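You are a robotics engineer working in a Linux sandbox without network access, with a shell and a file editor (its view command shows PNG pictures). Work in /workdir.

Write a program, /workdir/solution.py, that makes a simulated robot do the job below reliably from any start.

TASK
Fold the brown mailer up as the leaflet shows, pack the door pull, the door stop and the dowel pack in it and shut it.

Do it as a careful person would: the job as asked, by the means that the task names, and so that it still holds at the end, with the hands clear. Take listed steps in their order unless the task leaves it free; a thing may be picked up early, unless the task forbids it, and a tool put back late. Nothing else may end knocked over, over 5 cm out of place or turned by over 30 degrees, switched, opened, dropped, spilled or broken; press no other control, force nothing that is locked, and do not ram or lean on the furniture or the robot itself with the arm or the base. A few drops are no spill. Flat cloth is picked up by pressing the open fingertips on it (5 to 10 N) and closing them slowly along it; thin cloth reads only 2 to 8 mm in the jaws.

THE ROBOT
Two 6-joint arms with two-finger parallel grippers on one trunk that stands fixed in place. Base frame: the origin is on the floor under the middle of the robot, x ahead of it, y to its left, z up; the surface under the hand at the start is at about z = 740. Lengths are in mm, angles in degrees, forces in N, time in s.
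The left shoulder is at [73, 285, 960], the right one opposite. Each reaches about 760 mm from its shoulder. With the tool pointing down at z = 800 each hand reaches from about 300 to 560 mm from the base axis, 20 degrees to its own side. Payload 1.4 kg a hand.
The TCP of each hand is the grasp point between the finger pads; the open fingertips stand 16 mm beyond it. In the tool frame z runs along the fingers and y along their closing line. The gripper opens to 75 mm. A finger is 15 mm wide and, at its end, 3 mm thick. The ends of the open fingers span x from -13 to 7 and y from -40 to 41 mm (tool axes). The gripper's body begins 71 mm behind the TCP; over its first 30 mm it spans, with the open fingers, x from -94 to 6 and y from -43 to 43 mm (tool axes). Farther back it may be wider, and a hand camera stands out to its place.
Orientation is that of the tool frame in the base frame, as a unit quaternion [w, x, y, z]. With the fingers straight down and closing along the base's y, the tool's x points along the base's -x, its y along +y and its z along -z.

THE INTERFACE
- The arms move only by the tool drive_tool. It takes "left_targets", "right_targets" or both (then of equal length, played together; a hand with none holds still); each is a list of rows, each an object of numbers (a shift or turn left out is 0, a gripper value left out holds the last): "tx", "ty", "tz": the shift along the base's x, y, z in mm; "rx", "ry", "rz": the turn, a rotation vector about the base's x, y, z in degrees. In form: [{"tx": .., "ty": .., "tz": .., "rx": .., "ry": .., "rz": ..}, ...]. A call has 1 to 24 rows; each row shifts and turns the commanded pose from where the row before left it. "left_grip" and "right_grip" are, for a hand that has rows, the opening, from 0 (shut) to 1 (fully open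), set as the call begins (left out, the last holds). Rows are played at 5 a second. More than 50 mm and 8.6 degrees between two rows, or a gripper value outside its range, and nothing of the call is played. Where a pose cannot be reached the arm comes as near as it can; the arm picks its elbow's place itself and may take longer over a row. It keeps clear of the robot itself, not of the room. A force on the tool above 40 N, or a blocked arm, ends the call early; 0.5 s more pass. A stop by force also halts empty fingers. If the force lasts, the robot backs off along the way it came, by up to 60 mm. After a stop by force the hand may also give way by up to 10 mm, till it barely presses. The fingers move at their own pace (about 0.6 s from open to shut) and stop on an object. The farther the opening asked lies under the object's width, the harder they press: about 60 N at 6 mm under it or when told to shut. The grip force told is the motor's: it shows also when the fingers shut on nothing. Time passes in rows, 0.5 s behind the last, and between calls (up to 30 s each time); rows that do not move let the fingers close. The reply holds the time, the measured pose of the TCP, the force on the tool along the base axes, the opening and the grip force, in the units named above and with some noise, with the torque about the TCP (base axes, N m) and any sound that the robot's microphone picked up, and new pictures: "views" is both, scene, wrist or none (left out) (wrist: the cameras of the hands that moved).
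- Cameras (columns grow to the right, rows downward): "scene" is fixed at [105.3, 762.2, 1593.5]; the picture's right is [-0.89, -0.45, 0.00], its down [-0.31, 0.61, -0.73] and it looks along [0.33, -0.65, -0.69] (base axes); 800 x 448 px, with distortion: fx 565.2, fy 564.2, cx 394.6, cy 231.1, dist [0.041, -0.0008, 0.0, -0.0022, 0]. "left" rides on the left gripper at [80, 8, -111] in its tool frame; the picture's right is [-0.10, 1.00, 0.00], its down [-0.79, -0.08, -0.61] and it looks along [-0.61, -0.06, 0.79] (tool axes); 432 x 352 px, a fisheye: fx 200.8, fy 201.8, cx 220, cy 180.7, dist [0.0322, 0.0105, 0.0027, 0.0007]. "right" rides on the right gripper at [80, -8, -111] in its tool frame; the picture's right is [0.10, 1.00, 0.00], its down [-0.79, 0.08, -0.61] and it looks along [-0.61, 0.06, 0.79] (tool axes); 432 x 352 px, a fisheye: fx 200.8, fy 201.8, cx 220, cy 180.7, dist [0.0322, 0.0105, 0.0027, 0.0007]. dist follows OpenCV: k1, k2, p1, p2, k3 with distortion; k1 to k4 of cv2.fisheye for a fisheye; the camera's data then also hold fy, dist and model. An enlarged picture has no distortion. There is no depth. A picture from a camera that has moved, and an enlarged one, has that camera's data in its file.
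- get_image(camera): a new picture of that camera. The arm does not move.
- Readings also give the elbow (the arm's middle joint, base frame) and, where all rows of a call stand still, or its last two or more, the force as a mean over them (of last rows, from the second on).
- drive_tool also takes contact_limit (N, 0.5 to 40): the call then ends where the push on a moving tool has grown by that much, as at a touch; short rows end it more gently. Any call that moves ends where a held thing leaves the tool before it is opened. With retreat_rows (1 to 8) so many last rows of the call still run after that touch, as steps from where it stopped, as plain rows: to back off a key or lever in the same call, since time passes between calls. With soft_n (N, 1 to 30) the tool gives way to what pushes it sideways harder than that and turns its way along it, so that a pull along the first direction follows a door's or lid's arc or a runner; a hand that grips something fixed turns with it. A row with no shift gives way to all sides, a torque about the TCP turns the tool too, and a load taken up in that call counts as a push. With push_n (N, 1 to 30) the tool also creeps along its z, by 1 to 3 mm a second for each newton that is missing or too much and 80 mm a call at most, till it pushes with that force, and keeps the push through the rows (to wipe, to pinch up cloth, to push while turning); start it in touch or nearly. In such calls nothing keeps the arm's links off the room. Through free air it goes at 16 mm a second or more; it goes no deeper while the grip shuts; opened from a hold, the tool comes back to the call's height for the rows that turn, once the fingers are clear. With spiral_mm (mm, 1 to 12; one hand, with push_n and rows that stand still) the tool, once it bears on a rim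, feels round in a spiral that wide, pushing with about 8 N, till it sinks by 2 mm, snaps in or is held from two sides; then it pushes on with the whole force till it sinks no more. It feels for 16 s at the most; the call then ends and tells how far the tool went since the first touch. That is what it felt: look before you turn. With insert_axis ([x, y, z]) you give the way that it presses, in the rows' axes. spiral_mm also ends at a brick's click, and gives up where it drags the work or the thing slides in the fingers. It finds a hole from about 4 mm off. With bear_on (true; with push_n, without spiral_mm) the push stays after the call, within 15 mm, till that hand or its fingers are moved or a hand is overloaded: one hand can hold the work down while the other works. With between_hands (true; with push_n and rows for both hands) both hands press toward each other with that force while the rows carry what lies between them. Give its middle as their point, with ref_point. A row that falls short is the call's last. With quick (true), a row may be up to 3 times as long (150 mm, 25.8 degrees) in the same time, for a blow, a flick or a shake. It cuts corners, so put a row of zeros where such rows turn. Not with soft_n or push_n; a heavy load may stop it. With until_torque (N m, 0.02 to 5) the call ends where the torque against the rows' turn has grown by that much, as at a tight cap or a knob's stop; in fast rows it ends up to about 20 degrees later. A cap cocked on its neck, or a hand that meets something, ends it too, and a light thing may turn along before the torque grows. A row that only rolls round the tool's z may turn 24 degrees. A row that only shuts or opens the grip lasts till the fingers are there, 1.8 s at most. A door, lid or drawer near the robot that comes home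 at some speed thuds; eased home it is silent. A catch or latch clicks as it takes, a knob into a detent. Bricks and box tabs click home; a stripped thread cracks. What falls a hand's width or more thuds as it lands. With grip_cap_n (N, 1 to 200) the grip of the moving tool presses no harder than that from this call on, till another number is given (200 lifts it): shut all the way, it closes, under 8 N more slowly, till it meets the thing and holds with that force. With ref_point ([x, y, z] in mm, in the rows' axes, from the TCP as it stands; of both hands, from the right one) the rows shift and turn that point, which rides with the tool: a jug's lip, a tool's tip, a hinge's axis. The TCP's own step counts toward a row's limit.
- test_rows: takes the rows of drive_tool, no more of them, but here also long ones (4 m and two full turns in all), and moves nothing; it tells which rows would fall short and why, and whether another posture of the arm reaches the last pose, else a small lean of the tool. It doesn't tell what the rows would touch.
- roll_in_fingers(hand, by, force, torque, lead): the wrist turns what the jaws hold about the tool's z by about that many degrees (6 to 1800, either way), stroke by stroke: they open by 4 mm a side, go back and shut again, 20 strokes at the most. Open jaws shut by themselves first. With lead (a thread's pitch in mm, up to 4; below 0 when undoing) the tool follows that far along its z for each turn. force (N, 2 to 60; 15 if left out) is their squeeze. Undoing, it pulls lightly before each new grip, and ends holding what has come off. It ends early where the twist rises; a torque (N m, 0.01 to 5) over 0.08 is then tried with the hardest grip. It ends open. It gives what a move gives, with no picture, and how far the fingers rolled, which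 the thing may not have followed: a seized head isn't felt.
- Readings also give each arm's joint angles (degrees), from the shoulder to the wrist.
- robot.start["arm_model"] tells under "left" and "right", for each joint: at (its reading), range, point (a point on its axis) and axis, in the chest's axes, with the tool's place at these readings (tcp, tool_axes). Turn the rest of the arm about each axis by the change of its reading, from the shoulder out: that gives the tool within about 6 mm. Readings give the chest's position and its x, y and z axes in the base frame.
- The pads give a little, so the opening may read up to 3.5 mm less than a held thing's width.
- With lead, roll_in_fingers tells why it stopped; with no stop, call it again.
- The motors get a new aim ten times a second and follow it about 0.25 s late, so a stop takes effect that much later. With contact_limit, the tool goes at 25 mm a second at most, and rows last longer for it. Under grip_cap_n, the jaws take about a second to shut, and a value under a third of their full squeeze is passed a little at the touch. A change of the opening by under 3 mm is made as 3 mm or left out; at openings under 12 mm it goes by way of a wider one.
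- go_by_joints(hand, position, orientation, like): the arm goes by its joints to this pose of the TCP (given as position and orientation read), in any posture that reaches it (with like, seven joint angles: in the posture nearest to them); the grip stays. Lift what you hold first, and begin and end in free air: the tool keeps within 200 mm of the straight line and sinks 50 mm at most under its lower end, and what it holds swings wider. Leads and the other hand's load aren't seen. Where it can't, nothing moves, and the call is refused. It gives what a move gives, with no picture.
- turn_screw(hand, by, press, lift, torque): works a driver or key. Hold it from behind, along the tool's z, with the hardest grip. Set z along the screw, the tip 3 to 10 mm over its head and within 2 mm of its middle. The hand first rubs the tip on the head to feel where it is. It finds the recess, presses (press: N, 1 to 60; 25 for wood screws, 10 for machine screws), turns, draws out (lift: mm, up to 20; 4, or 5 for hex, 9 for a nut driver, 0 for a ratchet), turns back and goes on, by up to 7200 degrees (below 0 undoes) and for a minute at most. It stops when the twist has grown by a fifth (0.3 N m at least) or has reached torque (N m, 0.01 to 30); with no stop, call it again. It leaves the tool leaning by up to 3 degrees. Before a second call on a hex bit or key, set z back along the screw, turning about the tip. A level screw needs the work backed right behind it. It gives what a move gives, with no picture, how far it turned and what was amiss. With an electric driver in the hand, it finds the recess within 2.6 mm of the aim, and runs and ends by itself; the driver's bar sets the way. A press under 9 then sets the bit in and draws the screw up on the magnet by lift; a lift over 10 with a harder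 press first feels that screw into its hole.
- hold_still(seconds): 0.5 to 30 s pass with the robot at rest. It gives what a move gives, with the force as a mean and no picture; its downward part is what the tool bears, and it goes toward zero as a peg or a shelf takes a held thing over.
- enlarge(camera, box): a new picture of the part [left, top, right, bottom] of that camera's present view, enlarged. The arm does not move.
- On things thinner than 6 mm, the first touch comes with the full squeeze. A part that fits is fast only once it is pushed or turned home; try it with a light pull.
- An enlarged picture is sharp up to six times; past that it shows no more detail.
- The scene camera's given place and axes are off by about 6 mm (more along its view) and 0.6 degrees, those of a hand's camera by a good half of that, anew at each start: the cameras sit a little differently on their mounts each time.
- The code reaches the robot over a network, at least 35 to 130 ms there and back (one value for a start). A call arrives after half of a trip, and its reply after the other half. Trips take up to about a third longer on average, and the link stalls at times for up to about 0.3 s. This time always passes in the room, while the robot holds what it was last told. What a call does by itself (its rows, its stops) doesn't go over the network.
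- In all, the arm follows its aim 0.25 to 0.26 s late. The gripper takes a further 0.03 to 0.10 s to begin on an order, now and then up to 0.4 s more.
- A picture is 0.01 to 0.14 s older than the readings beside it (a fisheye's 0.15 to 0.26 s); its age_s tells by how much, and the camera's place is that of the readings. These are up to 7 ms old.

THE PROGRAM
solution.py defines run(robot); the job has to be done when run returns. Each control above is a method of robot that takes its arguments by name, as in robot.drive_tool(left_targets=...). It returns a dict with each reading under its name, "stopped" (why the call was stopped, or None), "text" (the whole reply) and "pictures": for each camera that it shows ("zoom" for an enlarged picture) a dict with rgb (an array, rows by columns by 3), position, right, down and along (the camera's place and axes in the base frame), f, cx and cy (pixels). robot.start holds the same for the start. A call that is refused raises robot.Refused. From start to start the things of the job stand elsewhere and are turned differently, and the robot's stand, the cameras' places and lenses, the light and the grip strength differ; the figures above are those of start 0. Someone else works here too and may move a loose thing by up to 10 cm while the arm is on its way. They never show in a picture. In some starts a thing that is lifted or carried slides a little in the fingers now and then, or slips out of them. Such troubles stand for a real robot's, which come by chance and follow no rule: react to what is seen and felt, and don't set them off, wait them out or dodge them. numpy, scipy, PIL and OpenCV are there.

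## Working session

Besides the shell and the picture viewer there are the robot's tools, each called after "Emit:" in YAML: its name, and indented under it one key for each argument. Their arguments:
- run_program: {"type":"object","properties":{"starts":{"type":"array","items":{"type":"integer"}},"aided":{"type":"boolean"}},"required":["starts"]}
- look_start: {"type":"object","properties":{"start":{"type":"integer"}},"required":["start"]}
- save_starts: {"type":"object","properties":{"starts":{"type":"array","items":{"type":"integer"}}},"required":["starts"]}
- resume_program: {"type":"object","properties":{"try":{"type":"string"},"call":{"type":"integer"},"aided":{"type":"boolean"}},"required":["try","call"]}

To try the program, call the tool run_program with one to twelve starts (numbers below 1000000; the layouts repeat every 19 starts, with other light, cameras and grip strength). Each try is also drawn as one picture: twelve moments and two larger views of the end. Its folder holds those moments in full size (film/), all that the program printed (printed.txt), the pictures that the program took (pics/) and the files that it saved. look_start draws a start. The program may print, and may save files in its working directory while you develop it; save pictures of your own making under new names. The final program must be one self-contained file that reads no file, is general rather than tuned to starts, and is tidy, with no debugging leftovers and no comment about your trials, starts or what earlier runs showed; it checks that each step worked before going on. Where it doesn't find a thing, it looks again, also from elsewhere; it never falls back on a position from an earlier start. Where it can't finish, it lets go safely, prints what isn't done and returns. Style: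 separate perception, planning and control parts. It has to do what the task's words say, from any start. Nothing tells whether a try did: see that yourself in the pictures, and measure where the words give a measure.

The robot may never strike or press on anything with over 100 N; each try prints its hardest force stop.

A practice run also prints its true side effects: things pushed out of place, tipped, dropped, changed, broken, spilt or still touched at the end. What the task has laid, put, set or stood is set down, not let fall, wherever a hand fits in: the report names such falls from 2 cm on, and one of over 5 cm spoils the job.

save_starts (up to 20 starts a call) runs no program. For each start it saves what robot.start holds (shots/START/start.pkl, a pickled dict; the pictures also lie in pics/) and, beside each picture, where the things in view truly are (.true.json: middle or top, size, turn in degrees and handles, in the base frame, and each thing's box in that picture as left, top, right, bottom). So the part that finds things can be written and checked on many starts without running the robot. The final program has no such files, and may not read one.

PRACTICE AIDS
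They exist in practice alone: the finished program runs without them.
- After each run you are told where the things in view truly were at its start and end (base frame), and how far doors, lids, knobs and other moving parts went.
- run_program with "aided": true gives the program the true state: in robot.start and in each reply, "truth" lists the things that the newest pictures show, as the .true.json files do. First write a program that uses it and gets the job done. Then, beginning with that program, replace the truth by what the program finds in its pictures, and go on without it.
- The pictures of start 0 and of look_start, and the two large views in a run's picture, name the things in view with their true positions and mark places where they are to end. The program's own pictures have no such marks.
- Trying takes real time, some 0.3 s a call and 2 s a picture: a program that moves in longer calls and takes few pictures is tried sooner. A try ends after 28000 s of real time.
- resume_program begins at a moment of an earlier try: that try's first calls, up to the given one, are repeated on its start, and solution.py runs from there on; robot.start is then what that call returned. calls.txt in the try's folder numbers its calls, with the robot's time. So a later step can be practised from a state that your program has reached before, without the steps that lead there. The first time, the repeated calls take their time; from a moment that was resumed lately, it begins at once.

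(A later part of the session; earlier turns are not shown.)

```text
truly, at the start (base frame, mm): brown mailer middle [428.0, -50.0, 741.0], turned -76.0 degrees; door pull middle [460.0, 273.0, 748.0], turned -46.0 degrees; brown mailer inside top [432.0, -50.0, 743.0], turned -76.0 degrees; door stop middle [317.0, -288.0, 748.0], turned 139.0 degrees; dowel pack middle [668.0, -311.0, 748.0], turned 138.0 degrees; brown mailer right front ear middle [363.0, -204.0, 741.0], turned to -0.0 degrees (shut 90.0, open 0.0); brown mailer right outer wall middle [462.0, -191.0, 741.0], turned to 0.0 degrees (shut 90.0, open 0.0); brown mailer front wall middle [331.0, -74.0, 741.0], turned to 0.0 degrees (shut 90.0, open 0.0); brown mailer left front ear middle [300.0, 56.0, 741.0], turned to -0.0 degrees (shut 90.0, open 0.0); brown mailer right wall top middle [472.0, -230.0, 741.0], turned to 0.0 degrees (shut 90.0, open 0.0); brown mailer right inner wall middle [481.0, -268.0, 741.0], turned to 0.0 degrees (shut 90.0, open 0.0); brown mailer left outer wall middle [394.0, 90.0, 741.0], turned to 0.0 degrees (shut 90.0, open 0.0); brown mailer left wall top middle [385.0, 129.0, 741.0], turned to 0.0 degrees (shut 90.0, open 0.0); brown mailer left inner wall middle [375.0, 167.0, 741.0], turned to 0.0 degrees (shut 90.0, open 0.0); brown mailer right back ear middle [556.0, -157.0, 741.0], turned to 0.0 degrees (shut 90.0, open 0.0); brown mailer back wall middle [526.0, -27.0, 741.0], turned to -0.0 degrees (shut 90.0, open 0.0)
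truly, at the end (base frame, mm): brown mailer middle [440.0, -3.0, 741.0], turned -90.0 degrees; door pull middle [335.0, 475.0, 748.0], turned -59.0 degrees; brown mailer inside top [444.0, -3.0, 743.0], turned -90.0 degrees; door stop middle [315.0, -423.0, 748.0], turned -90.0 degrees; dowel pack middle [505.0, -439.0, 748.0], turned 162.0 degrees; brown mailer right inner wall middle [441.0, -227.0, 743.0], turned to 0.4 degrees (shut 90.0, open 0.0); brown mailer right wall top middle [441.0, -188.0, 742.0], turned to 0.5 degrees (shut 90.0, open 0.0); brown mailer right front ear middle [401.0, -109.0, 780.0], turned to 88.2 degrees (shut 90.0, open 0.0); brown mailer left wall top middle [440.0, 150.0, 802.0], turned to 58.0 degrees (shut 90.0, open 0.0); brown mailer right lid wing middle [514.0, -127.0, 877.0], turned to 1.1 degrees (shut 90.0, open 0.0); brown mailer right outer wall middle [441.0, -148.0, 742.0], turned to 0.6 degrees (shut 90.0, open 0.0)
truly, parts that move: brown mailer right front ear turns from 90 (shut) to 0 (open) degrees: -0 at the start, -10.8 to 150.6 on the way, 88.2 at the end; brown mailer right outer wall turns from 90 (shut) to 0 (open) degrees: 0 at the start, 0 to 4.7 on the way, 0.6 at the end; brown mailer front wall turns from 90 (shut) to 0 (open) degrees: 0 at the start, 0 to 140.3 on the way, 83 at the end; brown mailer left front ear turns from 90 (shut) to 0 (open) degrees: -0 at the start, -10.8 to 153 on the way, 89 at the end; brown mailer right wall top turns from 90 (shut) to 0 (open) degrees: 0 at the start, 0 to 0.5 on the way, 0.5 at the end; brown mailer right inner wall turns from 90 (shut) to 0 (open) degrees: 0 at the start, 0 to 0.4 on the way, 0.4 at the end; brown mailer left outer wall turns from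 90 (shut) to 0 (open) degrees: 0 at the start, 0 to 90.3 on the way, 51.5 at the end; brown mailer left wall top turns from 90 (shut) to 0 (open) degrees: 0 at the start, 0 to 98.5 on the way, 58 at the end
Stopped, because the side wall did not stay over. Not done: roll the left side wall over and click it home; roll the right side wall over and click it home; pack the door pull; pack the door stop; pack the dowel pack; shut the lid.

start 38: the program ran to its end; ended at 600 s after 268 calls; force stops 0; side effects: none; picture: runs/108_start38/film.png
truly, at the start (base frame, mm): brown mailer middle [299.0, -92.0, 741.0], turned -79.0 degrees; door pull middle [461.0, 186.0, 748.0], turned -121.0 degrees; brown mailer inside top [303.0, -91.0, 743.0], turned -79.0 degrees; door stop middle [433.0, -444.0, 748.0], turned -87.0 degrees; dowel pack middle [536.0, -273.0, 748.0], turned 114.0 degrees; brown mailer right outer wall middle [328.0, -234.0, 741.0], turned to -0.0 degrees (shut 90.0, open 0.0); brown mailer right wall top middle [336.0, -273.0, 741.0], turned to 0.0 degrees (shut 90.0, open 0.0); brown mailer left outer wall middle [271.0, 51.0, 741.0], turned to 0.0 degrees (shut 90.0, open 0.0); brown mailer right inner wall middle [344.0, -311.0, 741.0], turned to 0.0 degrees (shut 90.0, open 0.0); brown mailer right front ear middle [229.0, -242.0, 741.0], turned to -0.0 degrees (shut 90.0, open 0.0); brown mailer left front ear middle [176.0, 20.0, 741.0], turned to -0.0 degrees (shut 90.0, open 0.0); brown mailer left wall top middle [263.0, 90.0, 741.0], turned to 0.0 degrees (shut 90.0, open 0.0); brown mailer front wall middle [201.0, -111.0, 741.0], turned to 0.0 degrees (shut 90.0, open 0.0); brown mailer left back ear middle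 [370.0, 59.0, 741.0], turned to 0.0 degrees (shut 90.0, open 0.0); brown mailer right back ear middle [423.0, -203.0, 741.0], turned to 0.0 degrees (shut 90.0, open 0.0); brown mailer left inner wall middle [255.0, 128.0, 741.0], turned to 0.0 degrees (shut 90.0, open 0.0)
truly, at the end (base frame, mm): brown mailer middle [400.0, -2.0, 742.0], turned -129.0 degrees; door pull middle [448.0, 478.0, 748.0], turned 174.0 degrees; brown mailer inside top [403.0, -5.0, 743.0], turned -129.0 degrees; door stop middle [433.0, -444.0, 748.0], turned -87.0 degrees; dowel pack middle [342.0, -459.0, 748.0], turned -151.0 degrees; brown mailer right inner wall middle [260.0, -177.0, 742.0], turned to 0.1 degrees (shut 90.0, open 0.0); brown mailer right lid wing middle [478.0, -224.0, 742.0], turned to 0.6 degrees (shut 90.0, open 0.0); brown mailer right wall top middle [284.0, -146.0, 742.0], turned to 0.3 degrees (shut 90.0, open 0.0); brown mailer right back ear middle [394.0, -169.0, 742.0], turned to -0.0 degrees (shut 90.0, open 0.0); brown mailer right outer wall middle [309.0, -115.0, 741.0], turned to -0.0 degrees (shut 90.0, open 0.0)
truly, parts that move: brown mailer right outer wall turns from 90 (shut) to 0 (open) degrees: -0 at the start, -0 to -0 on the way, -0 at the end; brown mailer right wall top turns from 90 (shut) to 0 (open) degrees: 0 at the start, 0 to 0.3 on the way, 0.3 at the end; brown mailer left outer wall turns from 90 (shut) to 0 (open) degrees: 0 at the start, 0 to 0 on the way, 0 at the end; brown mailer right inner wall turns from 90 (shut) to 0 (open) degrees: 0 at the start, 0 to 0.1 on the way, 0.1 at the end; brown mailer right front ear turns from 90 (shut) to 0 (open) degrees: -0 at the start, -0 to -0 on the way, 0 at the end; brown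 mailer left front ear turns from 90 (shut) to 0 (open) degrees: -0 at the start, -0 to 0.4 on the way, 0.3 at the end; brown mailer left wall top turns from 90 (shut) to 0 (open) degrees: 0 at the start, 0 to 0.1 on the way, 0.1 at the end; brown mailer front wall turns from 90 (shut) to 0 (open) degrees: 0 at the start, 0 to 61.4 on the way, 31.1 at the end
Stopped, because the back wall did not stay lifted. Not done: lift the back wall; fold the back wall up; fold the front wall up; fold the right back ear in; fold the right front ear in; fold the left back ear in; fold the left front ear in; roll the left side wall over and click it home; roll the right side wall over and click it home; pack the door pull; pack the door stop; pack the dowel pack; shut the lid.

start 40: the program ran to its end; ended at 1480 s after 675 calls; force stops 0; side effects: none; picture: runs/108_start40/film.png
truly, at the start (base frame, mm): brown mailer middle [381.0, -34.0, 741.0], turned 21.0 degrees; door pull middle [468.0, 334.0, 748.0], turned 106.0 degrees; brown mailer inside top [380.0, -30.0, 743.0], turned 21.0 degrees; door stop middle [218.0, -373.0, 748.0], turned -53.0 degrees; dowel pack middle [570.0, -373.0, 748.0], turned -101.0 degrees; brown mailer back wall middle [344.0, 60.0, 741.0], turned to -0.0 degrees (shut 90.0, open 0.0); brown mailer left front ear middle [293.0, -175.0, 741.0], turned to -0.0 degrees (shut 90.0, open 0.0); brown mailer lid middle [308.0, 152.0, 741.0], turned to -0.0 degrees (shut 90.0, open 0.0); brown mailer left back ear middle [220.0, 9.0, 741.0], turned to 0.0 degrees (shut 90.0, open 0.0); brown mailer left lid wing middle [192.0, 107.0, 741.0], turned to 0.0 degrees (shut 90.0, open 0.0); brown mailer front wall middle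 [418.0, -128.0, 741.0], turned to 0.0 degrees (shut 90.0, open 0.0); brown mailer right back ear middle [470.0, 107.0, 741.0], turned to 0.0 degrees (shut 90.0, open 0.0); brown mailer right lid wing middle [424.0, 197.0, 741.0], turned to 0.0 degrees (shut 90.0, open 0.0); brown mailer left outer wall middle [246.0, -87.0, 741.0], turned to 0.0 degrees (shut 90.0, open 0.0); brown mailer tuck flap middle [274.0, 240.0, 741.0], turned to -0.0 degrees (shut 90.0, open 0.0); brown mailer left wall top middle [209.0, -102.0, 741.0], turned to 0.0 degrees (shut 90.0, open 0.0)
truly, at the end (base frame, mm): brown mailer middle [452.0, -16.0, 741.0], turned -92.0 degrees; door pull middle [458.0, 482.0, 748.0], turned -155.0 degrees; brown mailer inside top [456.0, -16.0, 743.0], turned -92.0 degrees; door stop middle [218.0, -373.0, 748.0], turned -53.0 degrees; dowel pack middle [480.0, -486.0, 748.0], turned 155.0 degrees; brown mailer right inner wall middle [443.0, -240.0, 743.0], turned to 0.3 degrees (shut 90.0, open 0.0); brown mailer right wall top middle [445.0, -200.0, 742.0], turned to 0.4 degrees (shut 90.0, open 0.0); leaflet middle [657.0, 426.0, 873.0], turned -99.0 degrees; brown mailer right front ear middle [408.0, -120.0, 780.0], turned to 88.5 degrees (shut 90.0, open 0.0); brown mailer right lid wing middle [519.0, -143.0, 877.0], turned to 1.2 degrees (shut 90.0, open 0.0); brown mailer right outer wall middle [446.0, -161.0, 742.0], turned to 0.6 degrees (shut 90.0, open 0.0); brown mailer left inner wall middle [457.0, 130.0, 796.0], turned to 70.5 degrees (shut 90.0, open 0.0)
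truly, parts that move: brown mailer back wall turns from 90 (shut) to 0 (open) degrees: -0 at the start, -0 to 149.6 on the way, 86.7 at the end; brown mailer left front ear turns from 90 (shut) to 0 (open) degrees: -0 at the start, -11.3 to 151.7 on the way, 89.1 at the end; brown mailer lid turns from 90 (shut) to 0 (open) degrees: -0 at the start, -11.7 to 3.5 on the way, -0.2 at the end; brown mailer left back ear turns from 90 (shut) to 0 (open) degrees: 0 at the start, -38.2 to 144.9 on the way, 85.1 at the end; brown mailer left lid wing turns from 90 (shut) to 0 (open) degrees: 0 at the start, -9.1 to 0.5 on the way, -1.1 at the end; brown mailer front wall turns from 90 (shut) to 0 (open) degrees: 0 at the start, 0 to 140.5 on the way, 83.2 at the end; brown mailer right back ear turns from 90 (shut) to 0 (open) degrees: 0 at the start, -38.2 to 155.2 on the way, 85.9 at the end; brown mailer right lid wing turns from 90 (shut) to 0 (open) degrees: 0 at the start, 0 to 1.5 on the way, 1.2 at the end
Stopped, because the side wall did not stay over. Not done: roll the left side wall over and click it home; roll the right side wall over and click it home; pack the door pull; pack the door stop; pack the dowel pack; shut the lid.

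start 44: the program ran to its end; ended at 521 s after 235 calls; force stops 0; side effects: none; picture: runs/108_start44/film.png
truly, at the start (base frame, mm): brown mailer middle [382.0, -18.0, 741.0], turned -46.0 degrees; door pull middle [469.0, 416.0, 748.0], turned -95.0 degrees; brown mailer inside top [385.0, -15.0, 743.0], turned -46.0 degrees; door stop middle [324.0, -284.0, 748.0], turned -139.0 degrees; dowel pack middle [658.0, -227.0, 748.0], turned 120.0 degrees; brown mailer front wall middle [310.0, -88.0, 741.0], turned to 0.0 degrees (shut 90.0, open 0.0); brown mailer left outer wall middle [281.0, 86.0, 741.0], turned to 0.0 degrees (shut 90.0, open 0.0); brown mailer left wall top middle [253.0, 115.0, 741.0], turned to 0.0 degrees (shut 90.0, open 0.0); brown mailer left back ear middle [359.0, 147.0, 741.0], turned to 0.0 degrees (shut 90.0, open 0.0); brown mailer left inner wall middle [225.0, 143.0, 741.0], turned to 0.0 degrees (shut 90.0, open 0.0); brown mailer right front ear middle [405.0, -183.0, 741.0], turned to -0.0 degrees (shut 90.0, open 0.0); brown mailer left front ear middle [218.0, 9.0, 741.0], turned to -0.0 degrees (shut 90.0, open 0.0); brown mailer back wall middle [454.0, 53.0, 741.0], turned to -0.0 degrees (shut 90.0, open 0.0); brown mailer right outer wall middle [483.0, -121.0, 741.0], turned to 0.0 degrees (shut 90.0, open 0.0); brown mailer left lid wing middle [438.0, 211.0, 741.0], turned to 0.0 degrees (shut 90.0, open 0.0); brown mailer right wall top middle [511.0, -150.0, 741.0], turned to 0.0 degrees (shut 90.0, open 0.0)
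truly, at the end (base frame, mm): brown mailer middle [364.0, -22.0, 741.0], turned -123.0 degrees; door pull middle [371.0, 467.0, 748.0], turned -153.0 degrees; brown mailer inside top [368.0, -24.0, 743.0], turned -123.0 degrees; door stop middle [344.0, -420.0, 748.0], turned -83.0 degrees; dowel pack middle [493.0, -444.0, 748.0], turned -168.0 degrees; brown mailer right lid wing middle [356.0, -165.0, 877.0], turned to 0.8 degrees (shut 90.0, open 0.0); brown mailer right inner wall middle [242.0, -210.0, 742.0], turned to -0.0 degrees (shut 90.0, open 0.0); brown mailer right back ear middle [354.0, -174.0, 776.0], turned to -16.1 degrees (shut 90.0, open 0.0); brown mailer right wall top middle [264.0, -177.0, 742.0], turned to 0.1 degrees (shut 90.0, open 0.0); brown mailer right outer wall middle [285.0, -144.0, 742.0], turned to 0.0 degrees (shut 90.0, open 0.0); brown mailer left front ear middle [358.0, 142.0, 758.0], turned to 0.0 degrees (shut 90.0, open 0.0); brown mailer tuck flap middle [429.0, -64.0, 972.0], turned to 0.0 degrees (shut 90.0, open 0.0); brown mailer right front ear middle [212.0, -82.0, 758.0], turned to 0.0 degrees (shut 90.0, open 0.0)
truly, parts that move: brown mailer front wall turns from 90 (shut) to 0 (open) degrees: 0 at the start, 0 to 62.1 on the way, 28.7 at the end; brown mailer left outer wall turns from 90 (shut) to 0 (open) degrees: 0 at the start, 0 to 0 on the way, 0 at the end; brown mailer left wall top turns from 90 (shut) to 0 (open) degrees: 0 at the start, 0 to 0 on the way, 0 at the end; brown mailer left back ear turns from 90 (shut) to 0 (open) degrees: 0 at the start, -34 to 0.1 on the way, -16.1 at the end; brown mailer left inner wall turns from 90 (shut) to 0 (open) degrees: 0 at the start, 0 to 0 on the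 way, 0 at the end; brown mailer right front ear turns from 90 (shut) to 0 (open) degrees: -0 at the start, -0 to -0 on the way, 0 at the end; brown mailer left front ear turns from 90 (shut) to 0 (open) degrees: -0 at the start, -0 to -0 on the way, 0 at the end; brown mailer back wall turns from 90 (shut) to 0 (open) degrees: -0 at the start, -0 to 148.6 on the way, 86.8 at the end
Stopped, because the left arm cannot reach there. Not done: fold the front wall up; fold the right back ear in; fold the right front ear in; fold the left back ear in; fold the left front ear in; roll the left side wall over and click it home; roll the right side wall over and click it home; pack the door pull; pack the door stop; pack the dowel pack; shut the lid.

start 47: the program ran to its end; ended at 1419 s after 660 calls; force stops 0; side effects: none; picture: runs/108_start47/film.png
truly, at the start (base frame, mm): brown mailer middle [402.0, 36.0, 741.0], turned 24.0 degrees; door pull middle [512.0, 413.0, 748.0], turned -178.0 degrees; brown mailer inside top [400.0, 40.0, 743.0], turned 24.0 degrees; door stop middle [385.0, -252.0, 748.0], turned -24.0 degrees; dowel pack middle [632.0, -178.0, 748.0], turned -175.0 degrees; brown mailer left front ear middle [320.0, -109.0, 741.0], turned to -0.0 degrees (shut 90.0, open 0.0); brown mailer back wall middle [361.0, 128.0, 741.0], turned to -0.0 degrees (shut 90.0, open 0.0); brown mailer left back ear middle [239.0, 72.0, 741.0], turned to 0.0 degrees (shut 90.0, open 0.0); brown mailer left outer wall middle [269.0, -23.0, 741.0], turned to -0.0 degrees (shut 90.0, open 0.0); brown mailer left wall top middle [233.0, -39.0, 741.0], turned to 0.0 degrees (shut 90.0, open 0.0); brown mailer lid middle [320.0, 218.0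, 741.0], turned to -0.0 degrees (shut 90.0, open 0.0); brown mailer left lid wing middle [207.0, 168.0, 741.0], turned to 0.0 degrees (shut 90.0, open 0.0); brown mailer left inner wall middle [197.0, -55.0, 741.0], turned to 0.0 degrees (shut 90.0, open 0.0); brown mailer front wall middle [443.0, -55.0, 741.0], turned to 0.0 degrees (shut 90.0, open 0.0); brown mailer right back ear middle [484.0, 181.0, 741.0], turned to 0.0 degrees (shut 90.0, open 0.0); brown mailer tuck flap middle [282.0, 305.0, 741.0], turned to -0.0 degrees (shut 90.0, open 0.0)
truly, at the end (base frame, mm): brown mailer middle [446.0, -27.0, 741.0], turned -94.0 degrees; door pull middle [512.0, 413.0, 748.0], turned -178.0 degrees; brown mailer inside top [450.0, -28.0, 743.0], turned -94.0 degrees; door stop middle [300.0, -477.0, 748.0], turned -36.0 degrees; dowel pack middle [424.0, -563.0, 748.0], turned 84.0 degrees; brown mailer right inner wall middle [431.0, -251.0, 743.0], turned to 0.3 degrees (shut 90.0, open 0.0); brown mailer right wall top middle [434.0, -212.0, 742.0], turned to 0.4 degrees (shut 90.0, open 0.0); brown mailer left wall top middle [456.0, 126.0, 802.0], turned to 37.9 degrees (shut 90.0, open 0.0); brown mailer right front ear middle [400.0, -129.0, 780.0], turned to 90.1 degrees (shut 90.0, open 0.0); brown mailer right outer wall middle [437.0, -172.0, 742.0], turned to 0.6 degrees (shut 90.0, open 0.0); brown mailer right lid wing middle [515.0, -157.0, 876.0], turned to 0.4 degrees (shut 90.0, open 0.0); brown mailer left inner wall middle [454.0, 92.0, 817.0], turned to 71.8 degrees (shut 90.0, open 0.0)
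truly, parts that move: brown mailer left front ear turns from 90 (shut) to 0 (open) degrees: -0 at the start, -10.2 to 151.3 on the way, 88.7 at the end; brown mailer back wall turns from 90 (shut) to 0 (open) degrees: -0 at the start, -0 to 156.5 on the way, 88.1 at the end; brown mailer left back ear turns from 90 (shut) to 0 (open) degrees: 0 at the start, -62.8 to 148.8 on the way, 87.4 at the end; brown mailer left outer wall turns from 90 (shut) to 0 (open) degrees: -0 at the start, -0 to 90.3 on the way, 51.5 at the end; brown mailer left wall top turns from 90 (shut) to 0 (open) degrees: 0 at the start, 0 to 72.1 on the way, 37.9 at the end; brown mailer lid turns from 90 (shut) to 0 (open) degrees: -0 at the start, -23.3 to 4 on the way, -7.9 at the end; brown mailer left lid wing turns from 90 (shut) to 0 (open) degrees: 0 at the start, -10.7 to 0 on the way, -1.2 at the end; brown mailer left inner wall turns from 90 (shut) to 0 (open) degrees: 0 at the start, 0 to 119.1 on the way, 71.8 at the end
Stopped, because the side wall did not stay over. Not done: roll the left side wall over and click it home; roll the right side wall over and click it home; pack the door pull; pack the door stop; pack the dowel pack; shut the lid.

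start 48: the program ran to its end; ended at 1487 s after 658 calls; force stops 0; side effects: none; picture: runs/108_start48/film.png
truly, at the start (base frame, mm): brown mailer middle [464.0, 186.0, 741.0], turned 154.0 degrees; door pull middle [502.0, 425.0, 748.0], turned -131.0 degrees; brown mailer inside top [462.0, 182.0, 743.0], turned 154.0 degrees; door stop middle [545.0, -324.0, 748.0], turned -153.0 degrees; dowel pack middle [394.0, -235.0, 748.0], turned 30.0 degrees; brown mailer tuck flap middle [333.0, -78.0, 741.0], turned to -0.0 degrees (shut 90.0, open 0.0); brown mailer right lid wing middle [264.0, 62.0, 741.0], turned to 0.0 degrees (shut 90.0, open 0.0); brown mailer lid middle [375.0, 7.0, 741.0], turned to -0.0 degrees (shut 90.0, open 0.0); brown mailer right outer wall middle [334.0, 250.0, 741.0], turned to -0.0 degrees (shut 90.0, open 0.0); brown mailer right wall top middle [298.0, 268.0, 741.0], turned to 0.0 degrees (shut 90.0, open 0.0); brown mailer right inner wall middle [263.0, 285.0, 741.0], turned to 0.0 degrees (shut 90.0, open 0.0); brown mailer right back ear middle [300.0, 156.0, 741.0], turned to 0.0 degrees (shut 90.0, open 0.0); brown mailer right front ear middle [388.0, 334.0, 741.0], turned to -0.0 degrees (shut 90.0, open 0.0); brown mailer left lid wing middle [487.0, -48.0, 741.0], turned to 0.0 degrees (shut 90.0, open 0.0); brown mailer back wall middle [419.0, 96.0, 741.0], turned to -0.0 degrees (shut 90.0, open 0.0); brown mailer front wall middle [508.0, 276.0, 741.0], turned to 0.0 degrees (shut 90.0, open 0.0)
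truly, at the end (base frame, mm): brown mailer front wall middle [550.0, -202.0, 778.0], turned to 89.3 degrees (shut 90.0, open 0.0); brown mailer tuck flap middle [553.0, -200.0, 777.0], turned to 88.6 degrees (shut 90.0, open 0.0)
truly, parts that move: brown mailer tuck flap turns from 90 (shut) to 0 (open) degrees: -0 at the start, -0.3 to 124.2 on the way, 88.6 at the end; brown mailer right lid wing turns from 90 (shut) to 0 (open) degrees: 0 at the start, -0.1 to 96.2 on the way, 89.2 at the end; brown mailer lid turns from 90 (shut) to 0 (open) degrees: -0 at the start, -16.2 to 91.1 on the way, 91.1 at the end; brown mailer right outer wall turns from 90 (shut) to 0 (open) degrees: -0 at the start, -0.1 to 90.3 on the way, 89.6 at the end; brown mailer right wall top turns from 90 (shut) to 0 (open) degrees: 0 at the start, -0.1 to 99 on the way, 90.1 at the end; brown mailer right inner wall turns from 90 (shut) to 0 (open) degrees: 0 at the start, 0 to 108.8 on the way, 89.3 at the end; brown mailer right back ear turns from 90 (shut) to 0 (open) degrees: 0 at the start, -45.5 to 147.6 on the way, 89.6 at the end; brown mailer right front ear turns from 90 (shut) to 0 (open) degrees: -0 at the start, -11.1 to 152.5 on the way, 89.6 at the end
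The mailer is folded, packed and shut.

start 49: the program ran to its end; ended at 1565 s after 679 calls; force stops 0; side effects: none; picture: runs/108_start49/film.png
truly, at the start (base frame, mm): brown mailer middle [489.0, -19.0, 741.0], turned 130.0 degrees; door pull middle [545.0, 238.0, 748.0], turned -53.0 degrees; brown mailer inside top [486.0, -22.0, 743.0], turned 130.0 degrees; door stop middle [419.0, -429.0, 748.0], turned -135.0 degrees; dowel pack middle [718.0, -415.0, 748.0], turned -90.0 degrees; brown mailer left lid wing middle [418.0, -244.0, 741.0], turned to 0.0 degrees (shut 90.0, open 0.0); brown mailer tuck flap middle [265.0, -210.0, 741.0], turned to -0.0 degrees (shut 90.0, open 0.0); brown mailer lid middle [338.0, -149.0, 741.0], turned to -0.0 degrees (shut 90.0, open 0.0); brown mailer right back ear middle [327.0, 18.0, 741.0], turned to 0.0 degrees (shut 90.0, open 0.0); brown mailer right inner wall middle [344.0, 151.0, 741.0], turned to 0.0 degrees (shut 90.0, open 0.0); brown mailer left back ear middle [501.0, -186.0, 741.0], turned to 0.0 degrees (shut 90.0, open 0.0); brown mailer right wall top middle [370.0, 122.0, 741.0], turned to 0.0 degrees (shut 90.0, open 0.0); brown mailer right lid wing middle [257.0, -54.0, 741.0], turned to 0.0 degrees (shut 90.0, open 0.0); brown mailer right outer wall middle [396.0, 91.0, 741.0], turned to 0.0 degrees (shut 90.0, open 0.0); brown mailer back wall middle [413.0, -85.0, 741.0], turned to -0.0 degrees (shut 90.0, open 0.0); brown mailer right front ear middle [478.0, 147.0, 741.0], turned to -0.0 degrees (shut 90.0, open 0.0)
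truly, at the end (base frame, mm): brown mailer front wall middle [526.0, -190.0, 778.0], turned to 89.3 degrees (shut 90.0, open 0.0); brown mailer tuck flap middle [529.0, -189.0, 777.0], turned to 88.6 degrees (shut 90.0, open 0.0)
truly, parts that move: brown mailer left lid wing turns from 90 (shut) to 0 (open) degrees: 0 at the start, -8.4 to 94.5 on the way, 89.2 at the end; brown mailer tuck flap turns from 90 (shut) to 0 (open) degrees: -0 at the start, -0 to 125.6 on the way, 88.6 at the end; brown mailer lid turns from 90 (shut) to 0 (open) degrees: -0 at the start, -8.4 to 91.1 on the way, 91.1 at the end; brown mailer right back ear turns from 90 (shut) to 0 (open) degrees: 0 at the start, -31.6 to 149.2 on the way, 89.6 at the end; brown mailer right inner wall turns from 90 (shut) to 0 (open) degrees: 0 at the start, 0 to 109.3 on the way, 89.6 at the end; brown mailer left back ear turns from 90 (shut) to 0 (open) degrees: 0 at the start, -31.6 to 146.5 on the way, 89.6 at the end; brown mailer right wall top turns from 90 (shut) to 0 (open) degrees: 0 at the start, 0 to 99.1 on the way, 89.9 at the end; brown mailer right lid wing turns from 90 (shut) to 0 (open) degrees: 0 at the start, -0.5 to 96.9 on the way, 89.2 at the end
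The mailer is folded, packed and shut.

start 51: the program ran to its end; ended at 565 s after 248 calls; force stops 0; side effects: none; picture: runs/108_start51/film.png
truly, at the start (base frame, mm): brown mailer middle [391.0, -43.0, 741.0], turned -131.0 degrees; door pull middle [493.0, 400.0, 748.0], turned -93.0 degrees; brown mailer inside top [394.0, -46.0, 743.0], turned -131.0 degrees; door stop middle [296.0, -409.0, 748.0], turned -58.0 degrees; dowel pack middle [652.0, -384.0, 748.0], turned -60.0 degrees; brown mailer front wall middle [315.0, 23.0, 741.0], turned to 0.0 degrees (shut 90.0, open 0.0); brown mailer left front ear middle [405.0, 123.0, 741.0], turned to -0.0 degrees (shut 90.0, open 0.0); brown mailer right wall top middle [268.0, -182.0, 741.0], turned to 0.0 degrees (shut 90.0, open 0.0); brown mailer right outer wall middle [295.0, -152.0, 741.0], turned to 0.0 degrees (shut 90.0, open 0.0); brown mailer right inner wall middle [242.0, -211.0, 741.0], turned to 0.0 degrees (shut 90.0, open 0.0); brown mailer right back ear middle [377.0, -209.0, 741.0], turned to 0.0 degrees (shut 90.0, open 0.0); brown mailer left outer wall middle [486.0, 66.0, 741.0], turned to 0.0 degrees (shut 90.0, open 0.0); brown mailer right front ear middle [228.0, -78.0, 741.0], turned to -0.0 degrees (shut 90.0, open 0.0); brown mailer left wall top middle [513.0, 96.0, 741.0], turned to 0.0 degrees (shut 90.0, open 0.0); brown mailer left inner wall middle [539.0, 125.0, 741.0], turned to 0.0 degrees (shut 90.0, open 0.0); brown mailer back wall middle [466.0, -109.0, 741.0], turned to -0.0 degrees (shut 90.0, open 0.0)
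truly, at the end (base frame, mm): brown mailer middle [398.0, -45.0, 742.0], turned -131.0 degrees; door pull middle [448.0, 483.0, 748.0], turned -125.0 degrees; brown mailer inside top [401.0, -47.0, 743.0], turned -131.0 degrees; door stop middle [296.0, -409.0, 748.0], turned -58.0 degrees; dowel pack middle [652.0, -384.0, 748.0], turned -60.0 degrees; brown mailer right inner wall middle [251.0, -213.0, 742.0], turned to 0.0 degrees (shut 90.0, open 0.0); brown mailer right wall top middle [277.0, -184.0, 742.0], turned to 0.3 degrees (shut 90.0, open 0.0); brown mailer right back ear middle [385.0, -211.0, 742.0], turned to 0.2 degrees (shut 90.0, open 0.0); brown mailer right lid wing middle [467.0, -270.0, 742.0], turned to 0.4 degrees (shut 90.0, open 0.0); brown mailer right outer wall middle [303.0, -154.0, 741.0], turned to -0.0 degrees (shut 90.0, open 0.0); brown mailer right front ear middle [241.0, -85.0, 763.0], turned to -0.0 degrees (shut 90.0, open 0.0)
truly, parts that move: brown mailer front wall turns from 90 (shut) to 0 (open) degrees: 0 at the start, 0 to 72.1 on the way, 37.4 at the end; brown mailer left front ear turns from 90 (shut) to 0 (open) degrees: -0 at the start, -0 to -0 on the way, 0 at the end; brown mailer right wall top turns from 90 (shut) to 0 (open) degrees: 0 at the start, 0 to 0.3 on the way, 0.3 at the end; brown mailer right outer wall turns from 90 (shut) to 0 (open) degrees: 0 at the start, 0 to 0.1 on the way, -0 at the end; brown mailer right inner wall turns from 90 (shut) to 0 (open) degrees: 0 at the start, 0 to 0 on the way, 0 at the end; brown mailer right back ear turns from 90 (shut) to 0 (open) degrees: 0 at the start, 0 to 1.3 on the way, 0.2 at the end; brown mailer left outer wall turns from 90 (shut) to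 0 (open) degrees: 0 at the start, 0 to 0.1 on the way, 0 at the end; brown mailer right front ear turns from 90 (shut) to 0 (open) degrees: -0 at the start, -0 to -0 on the way, -0 at the end
Stopped, because the back wall did not stay lifted. Not done: lift the back wall; fold the back wall up; fold the front wall up; fold the right back ear in; fold the right front ear in; fold the left back ear in; fold the left front ear in; roll the left side wall over and click it home; roll the right side wall over and click it home; pack the door pull; pack the door stop; pack the dowel pack; shut the lid.

start 54: the program ran to its end; ended at 1633 s after 702 calls; force stops 0; side effects: none; picture: runs/108_start54/film.png
truly, at the start (base frame, mm): brown mailer middle [493.0, -71.0, 741.0], turned 154.0 degrees; door pull middle [527.0, 212.0, 748.0], turned -147.0 degrees; brown mailer inside top [491.0, -75.0, 743.0], turned 154.0 degrees; door stop middle [488.0, -489.0, 748.0], turned -29.0 degrees; dowel pack middle [620.0, -494.0, 748.0], turned -170.0 degrees; brown mailer right inner wall middle [292.0, 28.0, 741.0], turned to -0.0 degrees (shut 90.0, open 0.0); brown mailer right wall top middle [327.0, 10.0, 741.0], turned to 0.0 degrees (shut 90.0, open 0.0); brown mailer right outer wall middle [363.0, -7.0, 741.0], turned to -0.0 degrees (shut 90.0, open 0.0); brown mailer right back ear middle [329.0, -101.0, 741.0], turned to 0.0 degrees (shut 90.0, open 0.0); brown mailer right front ear middle [417.0, 77.0, 741.0], turned to -0.0 degrees (shut 90.0, open 0.0); brown mailer right lid wing middle [293.0, -196.0, 741.0], turned to 0.0 degrees (shut 90.0, open 0.0); brown mailer tuck flap middle [363.0, -336.0, 741.0], turned to -0.0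 degrees (shut 90.0, open 0.0); brown mailer back wall middle [449.0, -161.0, 741.0], turned to -0.0 degrees (shut 90.0, open 0.0); brown mailer front wall middle [537.0, 19.0, 741.0], turned to 0.0 degrees (shut 90.0, open 0.0); brown mailer lid middle [405.0, -250.0, 741.0], turned to -0.0 degrees (shut 90.0, open 0.0); brown mailer left lid wing middle [517.0, -305.0, 741.0], turned to 0.0 degrees (shut 90.0, open 0.0)
truly, at the end (base frame, mm): brown mailer front wall middle [517.0, -201.0, 778.0], turned to 89.3 degrees (shut 90.0, open 0.0); brown mailer right wall top middle [623.0, -264.0, 815.0], turned to 90.0 degrees (shut 90.0, open 0.0)
truly, parts that move: brown mailer right inner wall turns from 90 (shut) to 0 (open) degrees: -0 at the start, -1.9 to 110.2 on the way, 89.5 at the end; brown mailer right wall top turns from 90 (shut) to 0 (open) degrees: 0 at the start, 0 to 99 on the way, 90 at the end; brown mailer right outer wall turns from 90 (shut) to 0 (open) degrees: -0 at the start, -0 to 90.5 on the way, 89.6 at the end; brown mailer right back ear turns from 90 (shut) to 0 (open) degrees: 0 at the start, -49.3 to 144.6 on the way, 89.6 at the end; brown mailer right front ear turns from 90 (shut) to 0 (open) degrees: -0 at the start, -14.8 to 152.2 on the way, 89.6 at the end; brown mailer right lid wing turns from 90 (shut) to 0 (open) degrees: 0 at the start, 0 to 163 on the way, 90.8 at the end; brown mailer tuck flap turns from 90 (shut) to 0 (open) degrees: -0 at the start, -0.7 to 127.1 on the way, 88.6 at the end; brown mailer back wall turns from 90 (shut) to 0 (open) degrees: -0 at the start, -0 to 152.5 on the way, 91 at the end
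The mailer is folded, packed and shut.
```

```bash
cd /workdir; for d in runs/108_*; do echo "## $d $(grep 'SETBACK\|CRASH\|REFUSED\|STOP' $d/dbg.txt | sed -e "s/SETBACK //; s/\['.*//; s/; the commanded.*//" | cut -c1-70 | tr '\n' ';')"; done
```

```text
## runs/108_start26 [290] the side wall did not stay over ;[348] the side wall did not stay over ;[406] the side wall did not stay over ;[464] the side wall did not stay over ;[523] the side wall did not stay over ;[581] the side wall did not stay over ;
## runs/108_start31 [152] the back wall did not stay lifted ;[171] the back wall did not stay lifted ;[251] STOP stopped in row 24 (right hand): the force on the tool passe;[251] a move was cut short ;[253] STOP stopped in row 4 (right hand): the force on the tool passed;[377] the side wall did not stay over ;[613] STOP stopped in row 4 (left hand): the arm was blocked (hand on ;[613] a move was cut short ;[628] the left arm cannot reach there ;[640] the left arm cannot reach there ;[652] the left arm cannot reach there ;
## runs/108_start34 [362] the side wall did not stay over ;[421] the side wall did not stay over ;[480] the side wall did not stay over ;[539] the side wall did not stay over ;[598] the side wall did not stay over ;[657] the side wall did not stay over ;
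## runs/108_start36 [183] the back wall did not stay lifted ;[363] the side wall did not stay over ;[420] the side wall did not stay over ;[477] the side wall did not stay over ;[534] the side wall did not stay over ;[565] STOP None ;[593] the side wall did not stay over ;[650] the side wall did not stay over ;
## runs/108_start38 [163] the back wall did not stay lifted ;[182] the back wall did not stay lifted ;[204] the back wall did not stay lifted ;[224] the back wall did not stay lifted ;[243] the back wall did not stay lifted ;[264] the back wall did not stay lifted ;
## runs/108_start40 [75] the door pull has been moved ;[366] the side wall did not stay over ;[427] the side wall did not stay over ;[488] the side wall did not stay over ;[549] the side wall did not stay over ;[610] the side wall did not stay over ;[671] the side wall did not stay over ;
## runs/108_start44 [196] the left arm cannot reach there ;[203] the left arm cannot reach there ;[210] the left arm cannot reach there ;[217] the left arm cannot reach there ;[224] the left arm cannot reach there ;[231] the left arm cannot reach there ;
## runs/108_start47 [364] the side wall did not stay over ;[422] the side wall did not stay over ;[481] the side wall did not stay over ;[539] the side wall did not stay over ;[598] the side wall did not stay over ;[656] the side wall did not stay over ;
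## runs/108_start48 [358] the side wall did not stay over ;[587] the left arm cannot reach there ;
## runs/108_start49 [77] the fingers missed the door pull ;[166] the front wall did not stay lifted ;[240] the front wall did not stay up ;[254] STOP stopped in row 13 (left hand): the arm was blocked;[254] a move was cut short ;[406] the side wall did not stay over ;
## runs/108_start51 [100] the front wall did not stay lifted ;[137] the back wall did not stay lifted ;[159] the back wall did not stay lifted ;[180] the back wall did not stay lifted ;[200] the back wall did not stay lifted ;[222] the back wall did not stay lifted ;[244] the back wall did not stay lifted ;
## runs/108_start54 [161] the front wall did not stay lifted ;[220] the back wall did not stay up ;[403] the side wall did not stay over ;[495] the side wall did not stay over ;
```

```bash
cd /workdir && for s in 26 34 36 40 47 48 49 54 31; do echo "## $s"; sed -n '/== 14/,/SETBACK\|== 15/p' runs/108_start$s/dbg.txt | grep 'TRUE' | sed -e 's/ TRUE//; s/tilt //; s/R[fb]e=[0-9]*//g; s/\[[0-9]*\] //' | cut -c1-100 | sed -n '1p;2p;4p;6p;7p;9p;10p;11p;12p;13p'; done
```

```text
## 26
righ2691 435 -20 -91.8 0 back=92 front=92 Lbe=88 Lfe=89  
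righ2694 435 -20 -91.8 0 back=92 front=92 Lbe=88 Lfe=89  
roll2731 439 -16 -91.8 6 back=89 front=90   Ro=5
roll2740 440 -19 -91.8 0 back=88 front=92 Lbe=88 Lfe=89 Li=9 Lo=25 Lt=10  
roll2740 440 -19 -91.8 0 back=88 front=92 Lbe=88 Lfe=89 Li=5 Lo=67 Lt=6  
roll2750 441 -19 -91.8 0 back=88 front=91 Lbe=90 Lfe=90 Li=116 Lo=90 Lt=64  
roll2754 441 -19 -91.8 0 back=88 front=91 Lbe=90 Lfe=90 Li=116 Lo=90 Lt=63  
roll2760 441 -19 -91.8 0 back=88 front=91 Lbe=89 Lfe=89 Li=68 Lo=51 Lt=38  
## 34
righ2691 440 -20 -91.5 0 back=92 front=92 Lbe=88 Lfe=90  
righ2694 440 -20 -91.5 0 back=92 front=92 Lbe=88 Lfe=90  
roll2731 445 -21 -91.5 5 back=87 front=91   Ro=5
roll2740 446 -22 -91.5 0 back=87 front=91 Lbe=85 Lfe=90 Li=9 Lo=25 Lt=10  
roll2740 446 -22 -91.5 0 back=86 front=91 Lbe=86 Lfe=90 Li=5 Lo=66 Lt=6  
roll2750 446 -22 -91.5 0 back=86 front=91 Lbe=90 Lfe=90 Li=113 Lo=90 Lt=67  
roll2754 446 -22 -91.5 0 back=86 front=91 Lbe=90 Lfe=90 Li=114 Lo=90 Lt=66  
roll2760 446 -22 -91.5 0 back=86 front=91 Lbe=85 Lfe=89 Li=66 Lo=51 Lt=39  
## 36
righ2691 438 -22 -91.7 0 back=92 front=92 Lbe=88 Lfe=90  
righ2694 438 -22 -91.7 0 back=92 front=92 Lbe=88 Lfe=90  
roll2731 440 -22 -91.7 5 back=88 front=90   Ro=5
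roll2740 441 -24 -91.7 0 back=88 front=92 Lbe=84 Lfe=90 Li=9 Lo=25 Lt=10  
roll2740 441 -24 -91.7 0 back=86 front=92 Lbe=87 Lfe=90 Li=5 Lo=68 Lt=6  
roll2750 442 -26 -92.7 0 back=86 front=91 Lbe=90 Lfe=90 Li=116 Lo=90 Lt=64  
roll2754 442 -26 -92.7 0 back=86 front=91 Lbe=90 Lfe=90 Li=117 Lo=90 Lt=63  
roll2760 442 -25 -92.7 0 back=86 front=91 Lbe=84 Lfe=89 Li=68 Lo=51 Lt=38  
## 40
righ2691 439 -17 -90.6 0 back=92 front=92 Lbe=87 Lfe=89  
righ2694 439 -17 -90.6 0 back=92 front=92 Lbe=87 Lfe=89  
roll2731 444 -15 -90.6 5 back=88 front=91   Ro=5
roll2740 445 -16 -90.6 0 back=87 front=91 Lbe=85 Lfe=89 Li=9 Lo=26 Lt=10  
roll2740 445 -16 -90.6 0 back=87 front=91 Lbe=87 Lfe=89 Li=5 Lo=68 Lt=6  
roll2750 445 -16 -91.6 0 back=86 front=91 Lbe=90 Lfe=90 Li=113 Lo=90 Lt=67  
roll2754 445 -16 -91.6 0 back=86 front=91 Lbe=90 Lfe=90 Li=115 Lo=90 Lt=65  
roll2760 445 -16 -91.6 0 back=86 front=91 Lbe=85 Lfe=89 Li=66 Lo=51 Lt=39  
## 47
righ2691 438 -16 -91.6 0 back=92 front=92 Lbe=87 Lfe=89  
righ2694 438 -16 -91.6 0 back=92 front=92 Lbe=87 Lfe=89  
roll2731 443 -18 -91.6 5 back=91 front=90 lid=-8   Ro=4
roll2740 443 -20 -91.6 0 back=91 front=92 Lbe=87 Lfe=89 Li=9 Lo=23 Lt=10  
roll2740 443 -20 -91.6 0 back=90 front=92 Lbe=88 Lfe=89 Li=5 Lo=65 Lt=6  
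roll2750 444 -20 -91.6 0 back=90 front=91 Lbe=90 Lfe=90 Li=116 Lo=90 Lt=64  
roll2754 444 -20 -91.6 0 back=90 front=91 Lbe=90 Lfe=90 Li=117 Lo=90 Lt=62  
roll2760 444 -19 -91.6 0 back=90 front=91 Lbe=87 Lfe=89 Li=68 Lo=51 Lt=38  
## 48
righ2691 443 -16 -91.7 0 back=92 front=92 Lbe=88 Lfe=88  
righ2694 443 -16 -91.7 0 back=92 front=92 Lbe=88 Lfe=88  
roll2731 443 -17 -90.7 5 back=89 front=92 lid=-3   Ro=4
roll2740 444 -18 -90.7 0 back=88 front=92 Lbe=88 Lfe=88 Li=10 Lo=22 Lt=10  
roll2740 444 -18 -90.7 0 back=88 front=92 Lbe=88 Lfe=89 Li=6 Lo=65 Lt=6  
roll2750 444 -18 -90.7 0 front=92 Lbe=90 Lfe=90 Li=20 Lo=89 Lt=73 lid=-3  
roll2754 445 -18 -90.7 0 front=92 Lbe=90 Lfe=90 Li=18 Lo=88 Lt=75 lid=-3  
roll2760 445 -18 -90.7 0 front=92 Lbe=90 Lfe=90 Li=13 Lo=78 Lt=52 lid=-3  
## 49
righ2691 442 -20 -90.9 0 back=91 front=92 Lbe=87 Lfe=90  
righ2694 441 -20 -90.9 0 back=92 front=92 Lbe=87 Lfe=90  
roll2731 444 -22 -90.9 5 back=87 front=92   Ro=4
roll2740 445 -23 -90.9 0 back=86 front=92 Lbe=86 Lfe=90 Li=9 Lo=23 Lt=10  
roll2740 445 -23 -90.9 0 back=86 front=92 Lbe=86 Lfe=90 Li=5 Lo=65 Lt=6  
roll2750 445 -23 -90.9 0 back=86 front=92 Lbe=89 Lfe=90 Li=19 Lo=89 Lt=74  
roll2754 445 -23 -90.9 0 back=86 front=92 Lbe=89 Lfe=90 Li=17 Lo=89 Lt=76  
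roll2760 445 -23 -90.9 0 back=86 front=92 Lbe=88 Lfe=90 Li=13 Lo=78 Lt=52  
## 54
righ2691 444 -21 -91.5 0 back=92 front=92 Lbe=87 Lfe=90  
righ2694 444 -21 -91.5 0 back=92 front=92 Lbe=87 Lfe=90  
roll2731 447 -21 -92.5 5 back=91 front=91   Ro=5 Rw=23
roll2740 449 -24 -92.5 0 back=89 front=92 Lbe=82 Lfe=90 Li=8 Lo=25 Lt=9  
roll2740 449 -24 -92.5 0 back=86 front=92 Lbe=86 Lfe=90 Li=5 Lo=67 Lt=6  
roll2750 449 -24 -92.5 0 back=85 front=92 Lbe=90 Lfe=90 Li=23 Lo=90 Lt=70  
roll2754 449 -24 -92.5 0 back=85 front=92 Lbe=90 Lfe=90 Li=22 Lo=89 Lt=71  
roll2760 449 -24 -92.5 0 back=85 front=92 Lbe=88 Lfe=90 Li=14 Lo=79 Lt=50  
## 31
righ2691 441 -19 -91.1 0 back=92 front=92 Lbe=87 Lfe=87  
righ2694 441 -19 -91.1 0 back=92 front=92 Lbe=87 Lfe=87  
roll2731 444 -17 -91.1 6 back=87 front=91   Ro=5
roll2740 446 -20 -91.1 0 back=86 front=92 Lbe=84 Lfe=88 Li=8 Lo=24 Lt=9  
roll2740 446 -20 -91.1 0 back=85 front=92 Lbe=86 Lfe=89 Li=6 Lo=66 Lt=6  
roll2750 446 -20 -91.1 0 back=85 front=92 Lbe=89 Lfe=90 Li=21 Lo=89 Lt=72  
roll2754 446 -20 -91.1 0 back=85 front=92 Lbe=89 Lfe=90 Li=20 Lo=88 Lt=74  
roll2760 446 -20 -91.1 0 back=85 front=92 Lbe=88 Lfe=90 Li=13 Lo=78 Lt=52  
```

```bash
cd /workdir; ls f; wc -l f/*; grep -n "def " f/job.py
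```

```text
bench.py
control.py
geometry.py
job.py
models.py
perception.py
planning.py
   234 f/bench.py
   396 f/control.py
   136 f/geometry.py
   787 f/job.py
   213 f/models.py
   636 f/perception.py
   586 f/planning.py
  2988 total
9:    def __init__(self, robot):
13:    def steps(self):
31:    def attempt(self, step, panels):
41:    def recover(self, panels):
56:    def look_round(self):
65:    def ground(self):
73:    def in_the_way(self, ware):
76:    def clear_away(self, name):
82:    def within_reach(self, name):
93:    def drag(self, arm, ware, shift, rot):
108:    def park(self, ware):
113:    def pack(self, name):
137:    def way_in(self, ware):
142:    def transfer(self, arm, ware, way):
157:    def put_back(self, arm, ware, way):
168:    def take(self, arm, ware, way):
198:    def holds(arm, ware):
201:    def set_down(self, arm, ware, way, lean):
222:    def slide_blank(self, tolerance=24):
236:    def stroke(self, nooks, path):
237:        def spots(box, off):
271:    def lift_wall(self, wall):
315:    def sweep(self, arm, push, box, start, end, like=None):
323:    def hold_base(self, arm, wall, force):
336:    def fold_back_wall(self):
382:    def fold_front_wall(self):
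413:    def hold_wall(self, arm, spot, angle):
427:    def bring_back(self, spot, tolerance):
437:    def grip_wall(self, arm, way=None):
445:    def carry_to(self, spot, angle):
451:    def let_go_of_wall(self):
458:    def fold_ear(self, arm, wall):
481:    def right_back_wall(self, arm):
502:    def rolled(self, arm):
506:    def fold_side(self, arm):
514:    def roll_side(self, arm):
569:    def rub_side(self, arm):
584:    def click_side(self, arm):
605:    def close_box(self):
619:    def inspect_lid(self):
625:    def leave_wing(self, arm):
632:    def fold_wings(self):
659:    def carry_by_tuck(self):
675:    def crease_tuck(self):
724:    def insert_tuck(self):
760:    def press_lid(self):
778:def run(robot):
```

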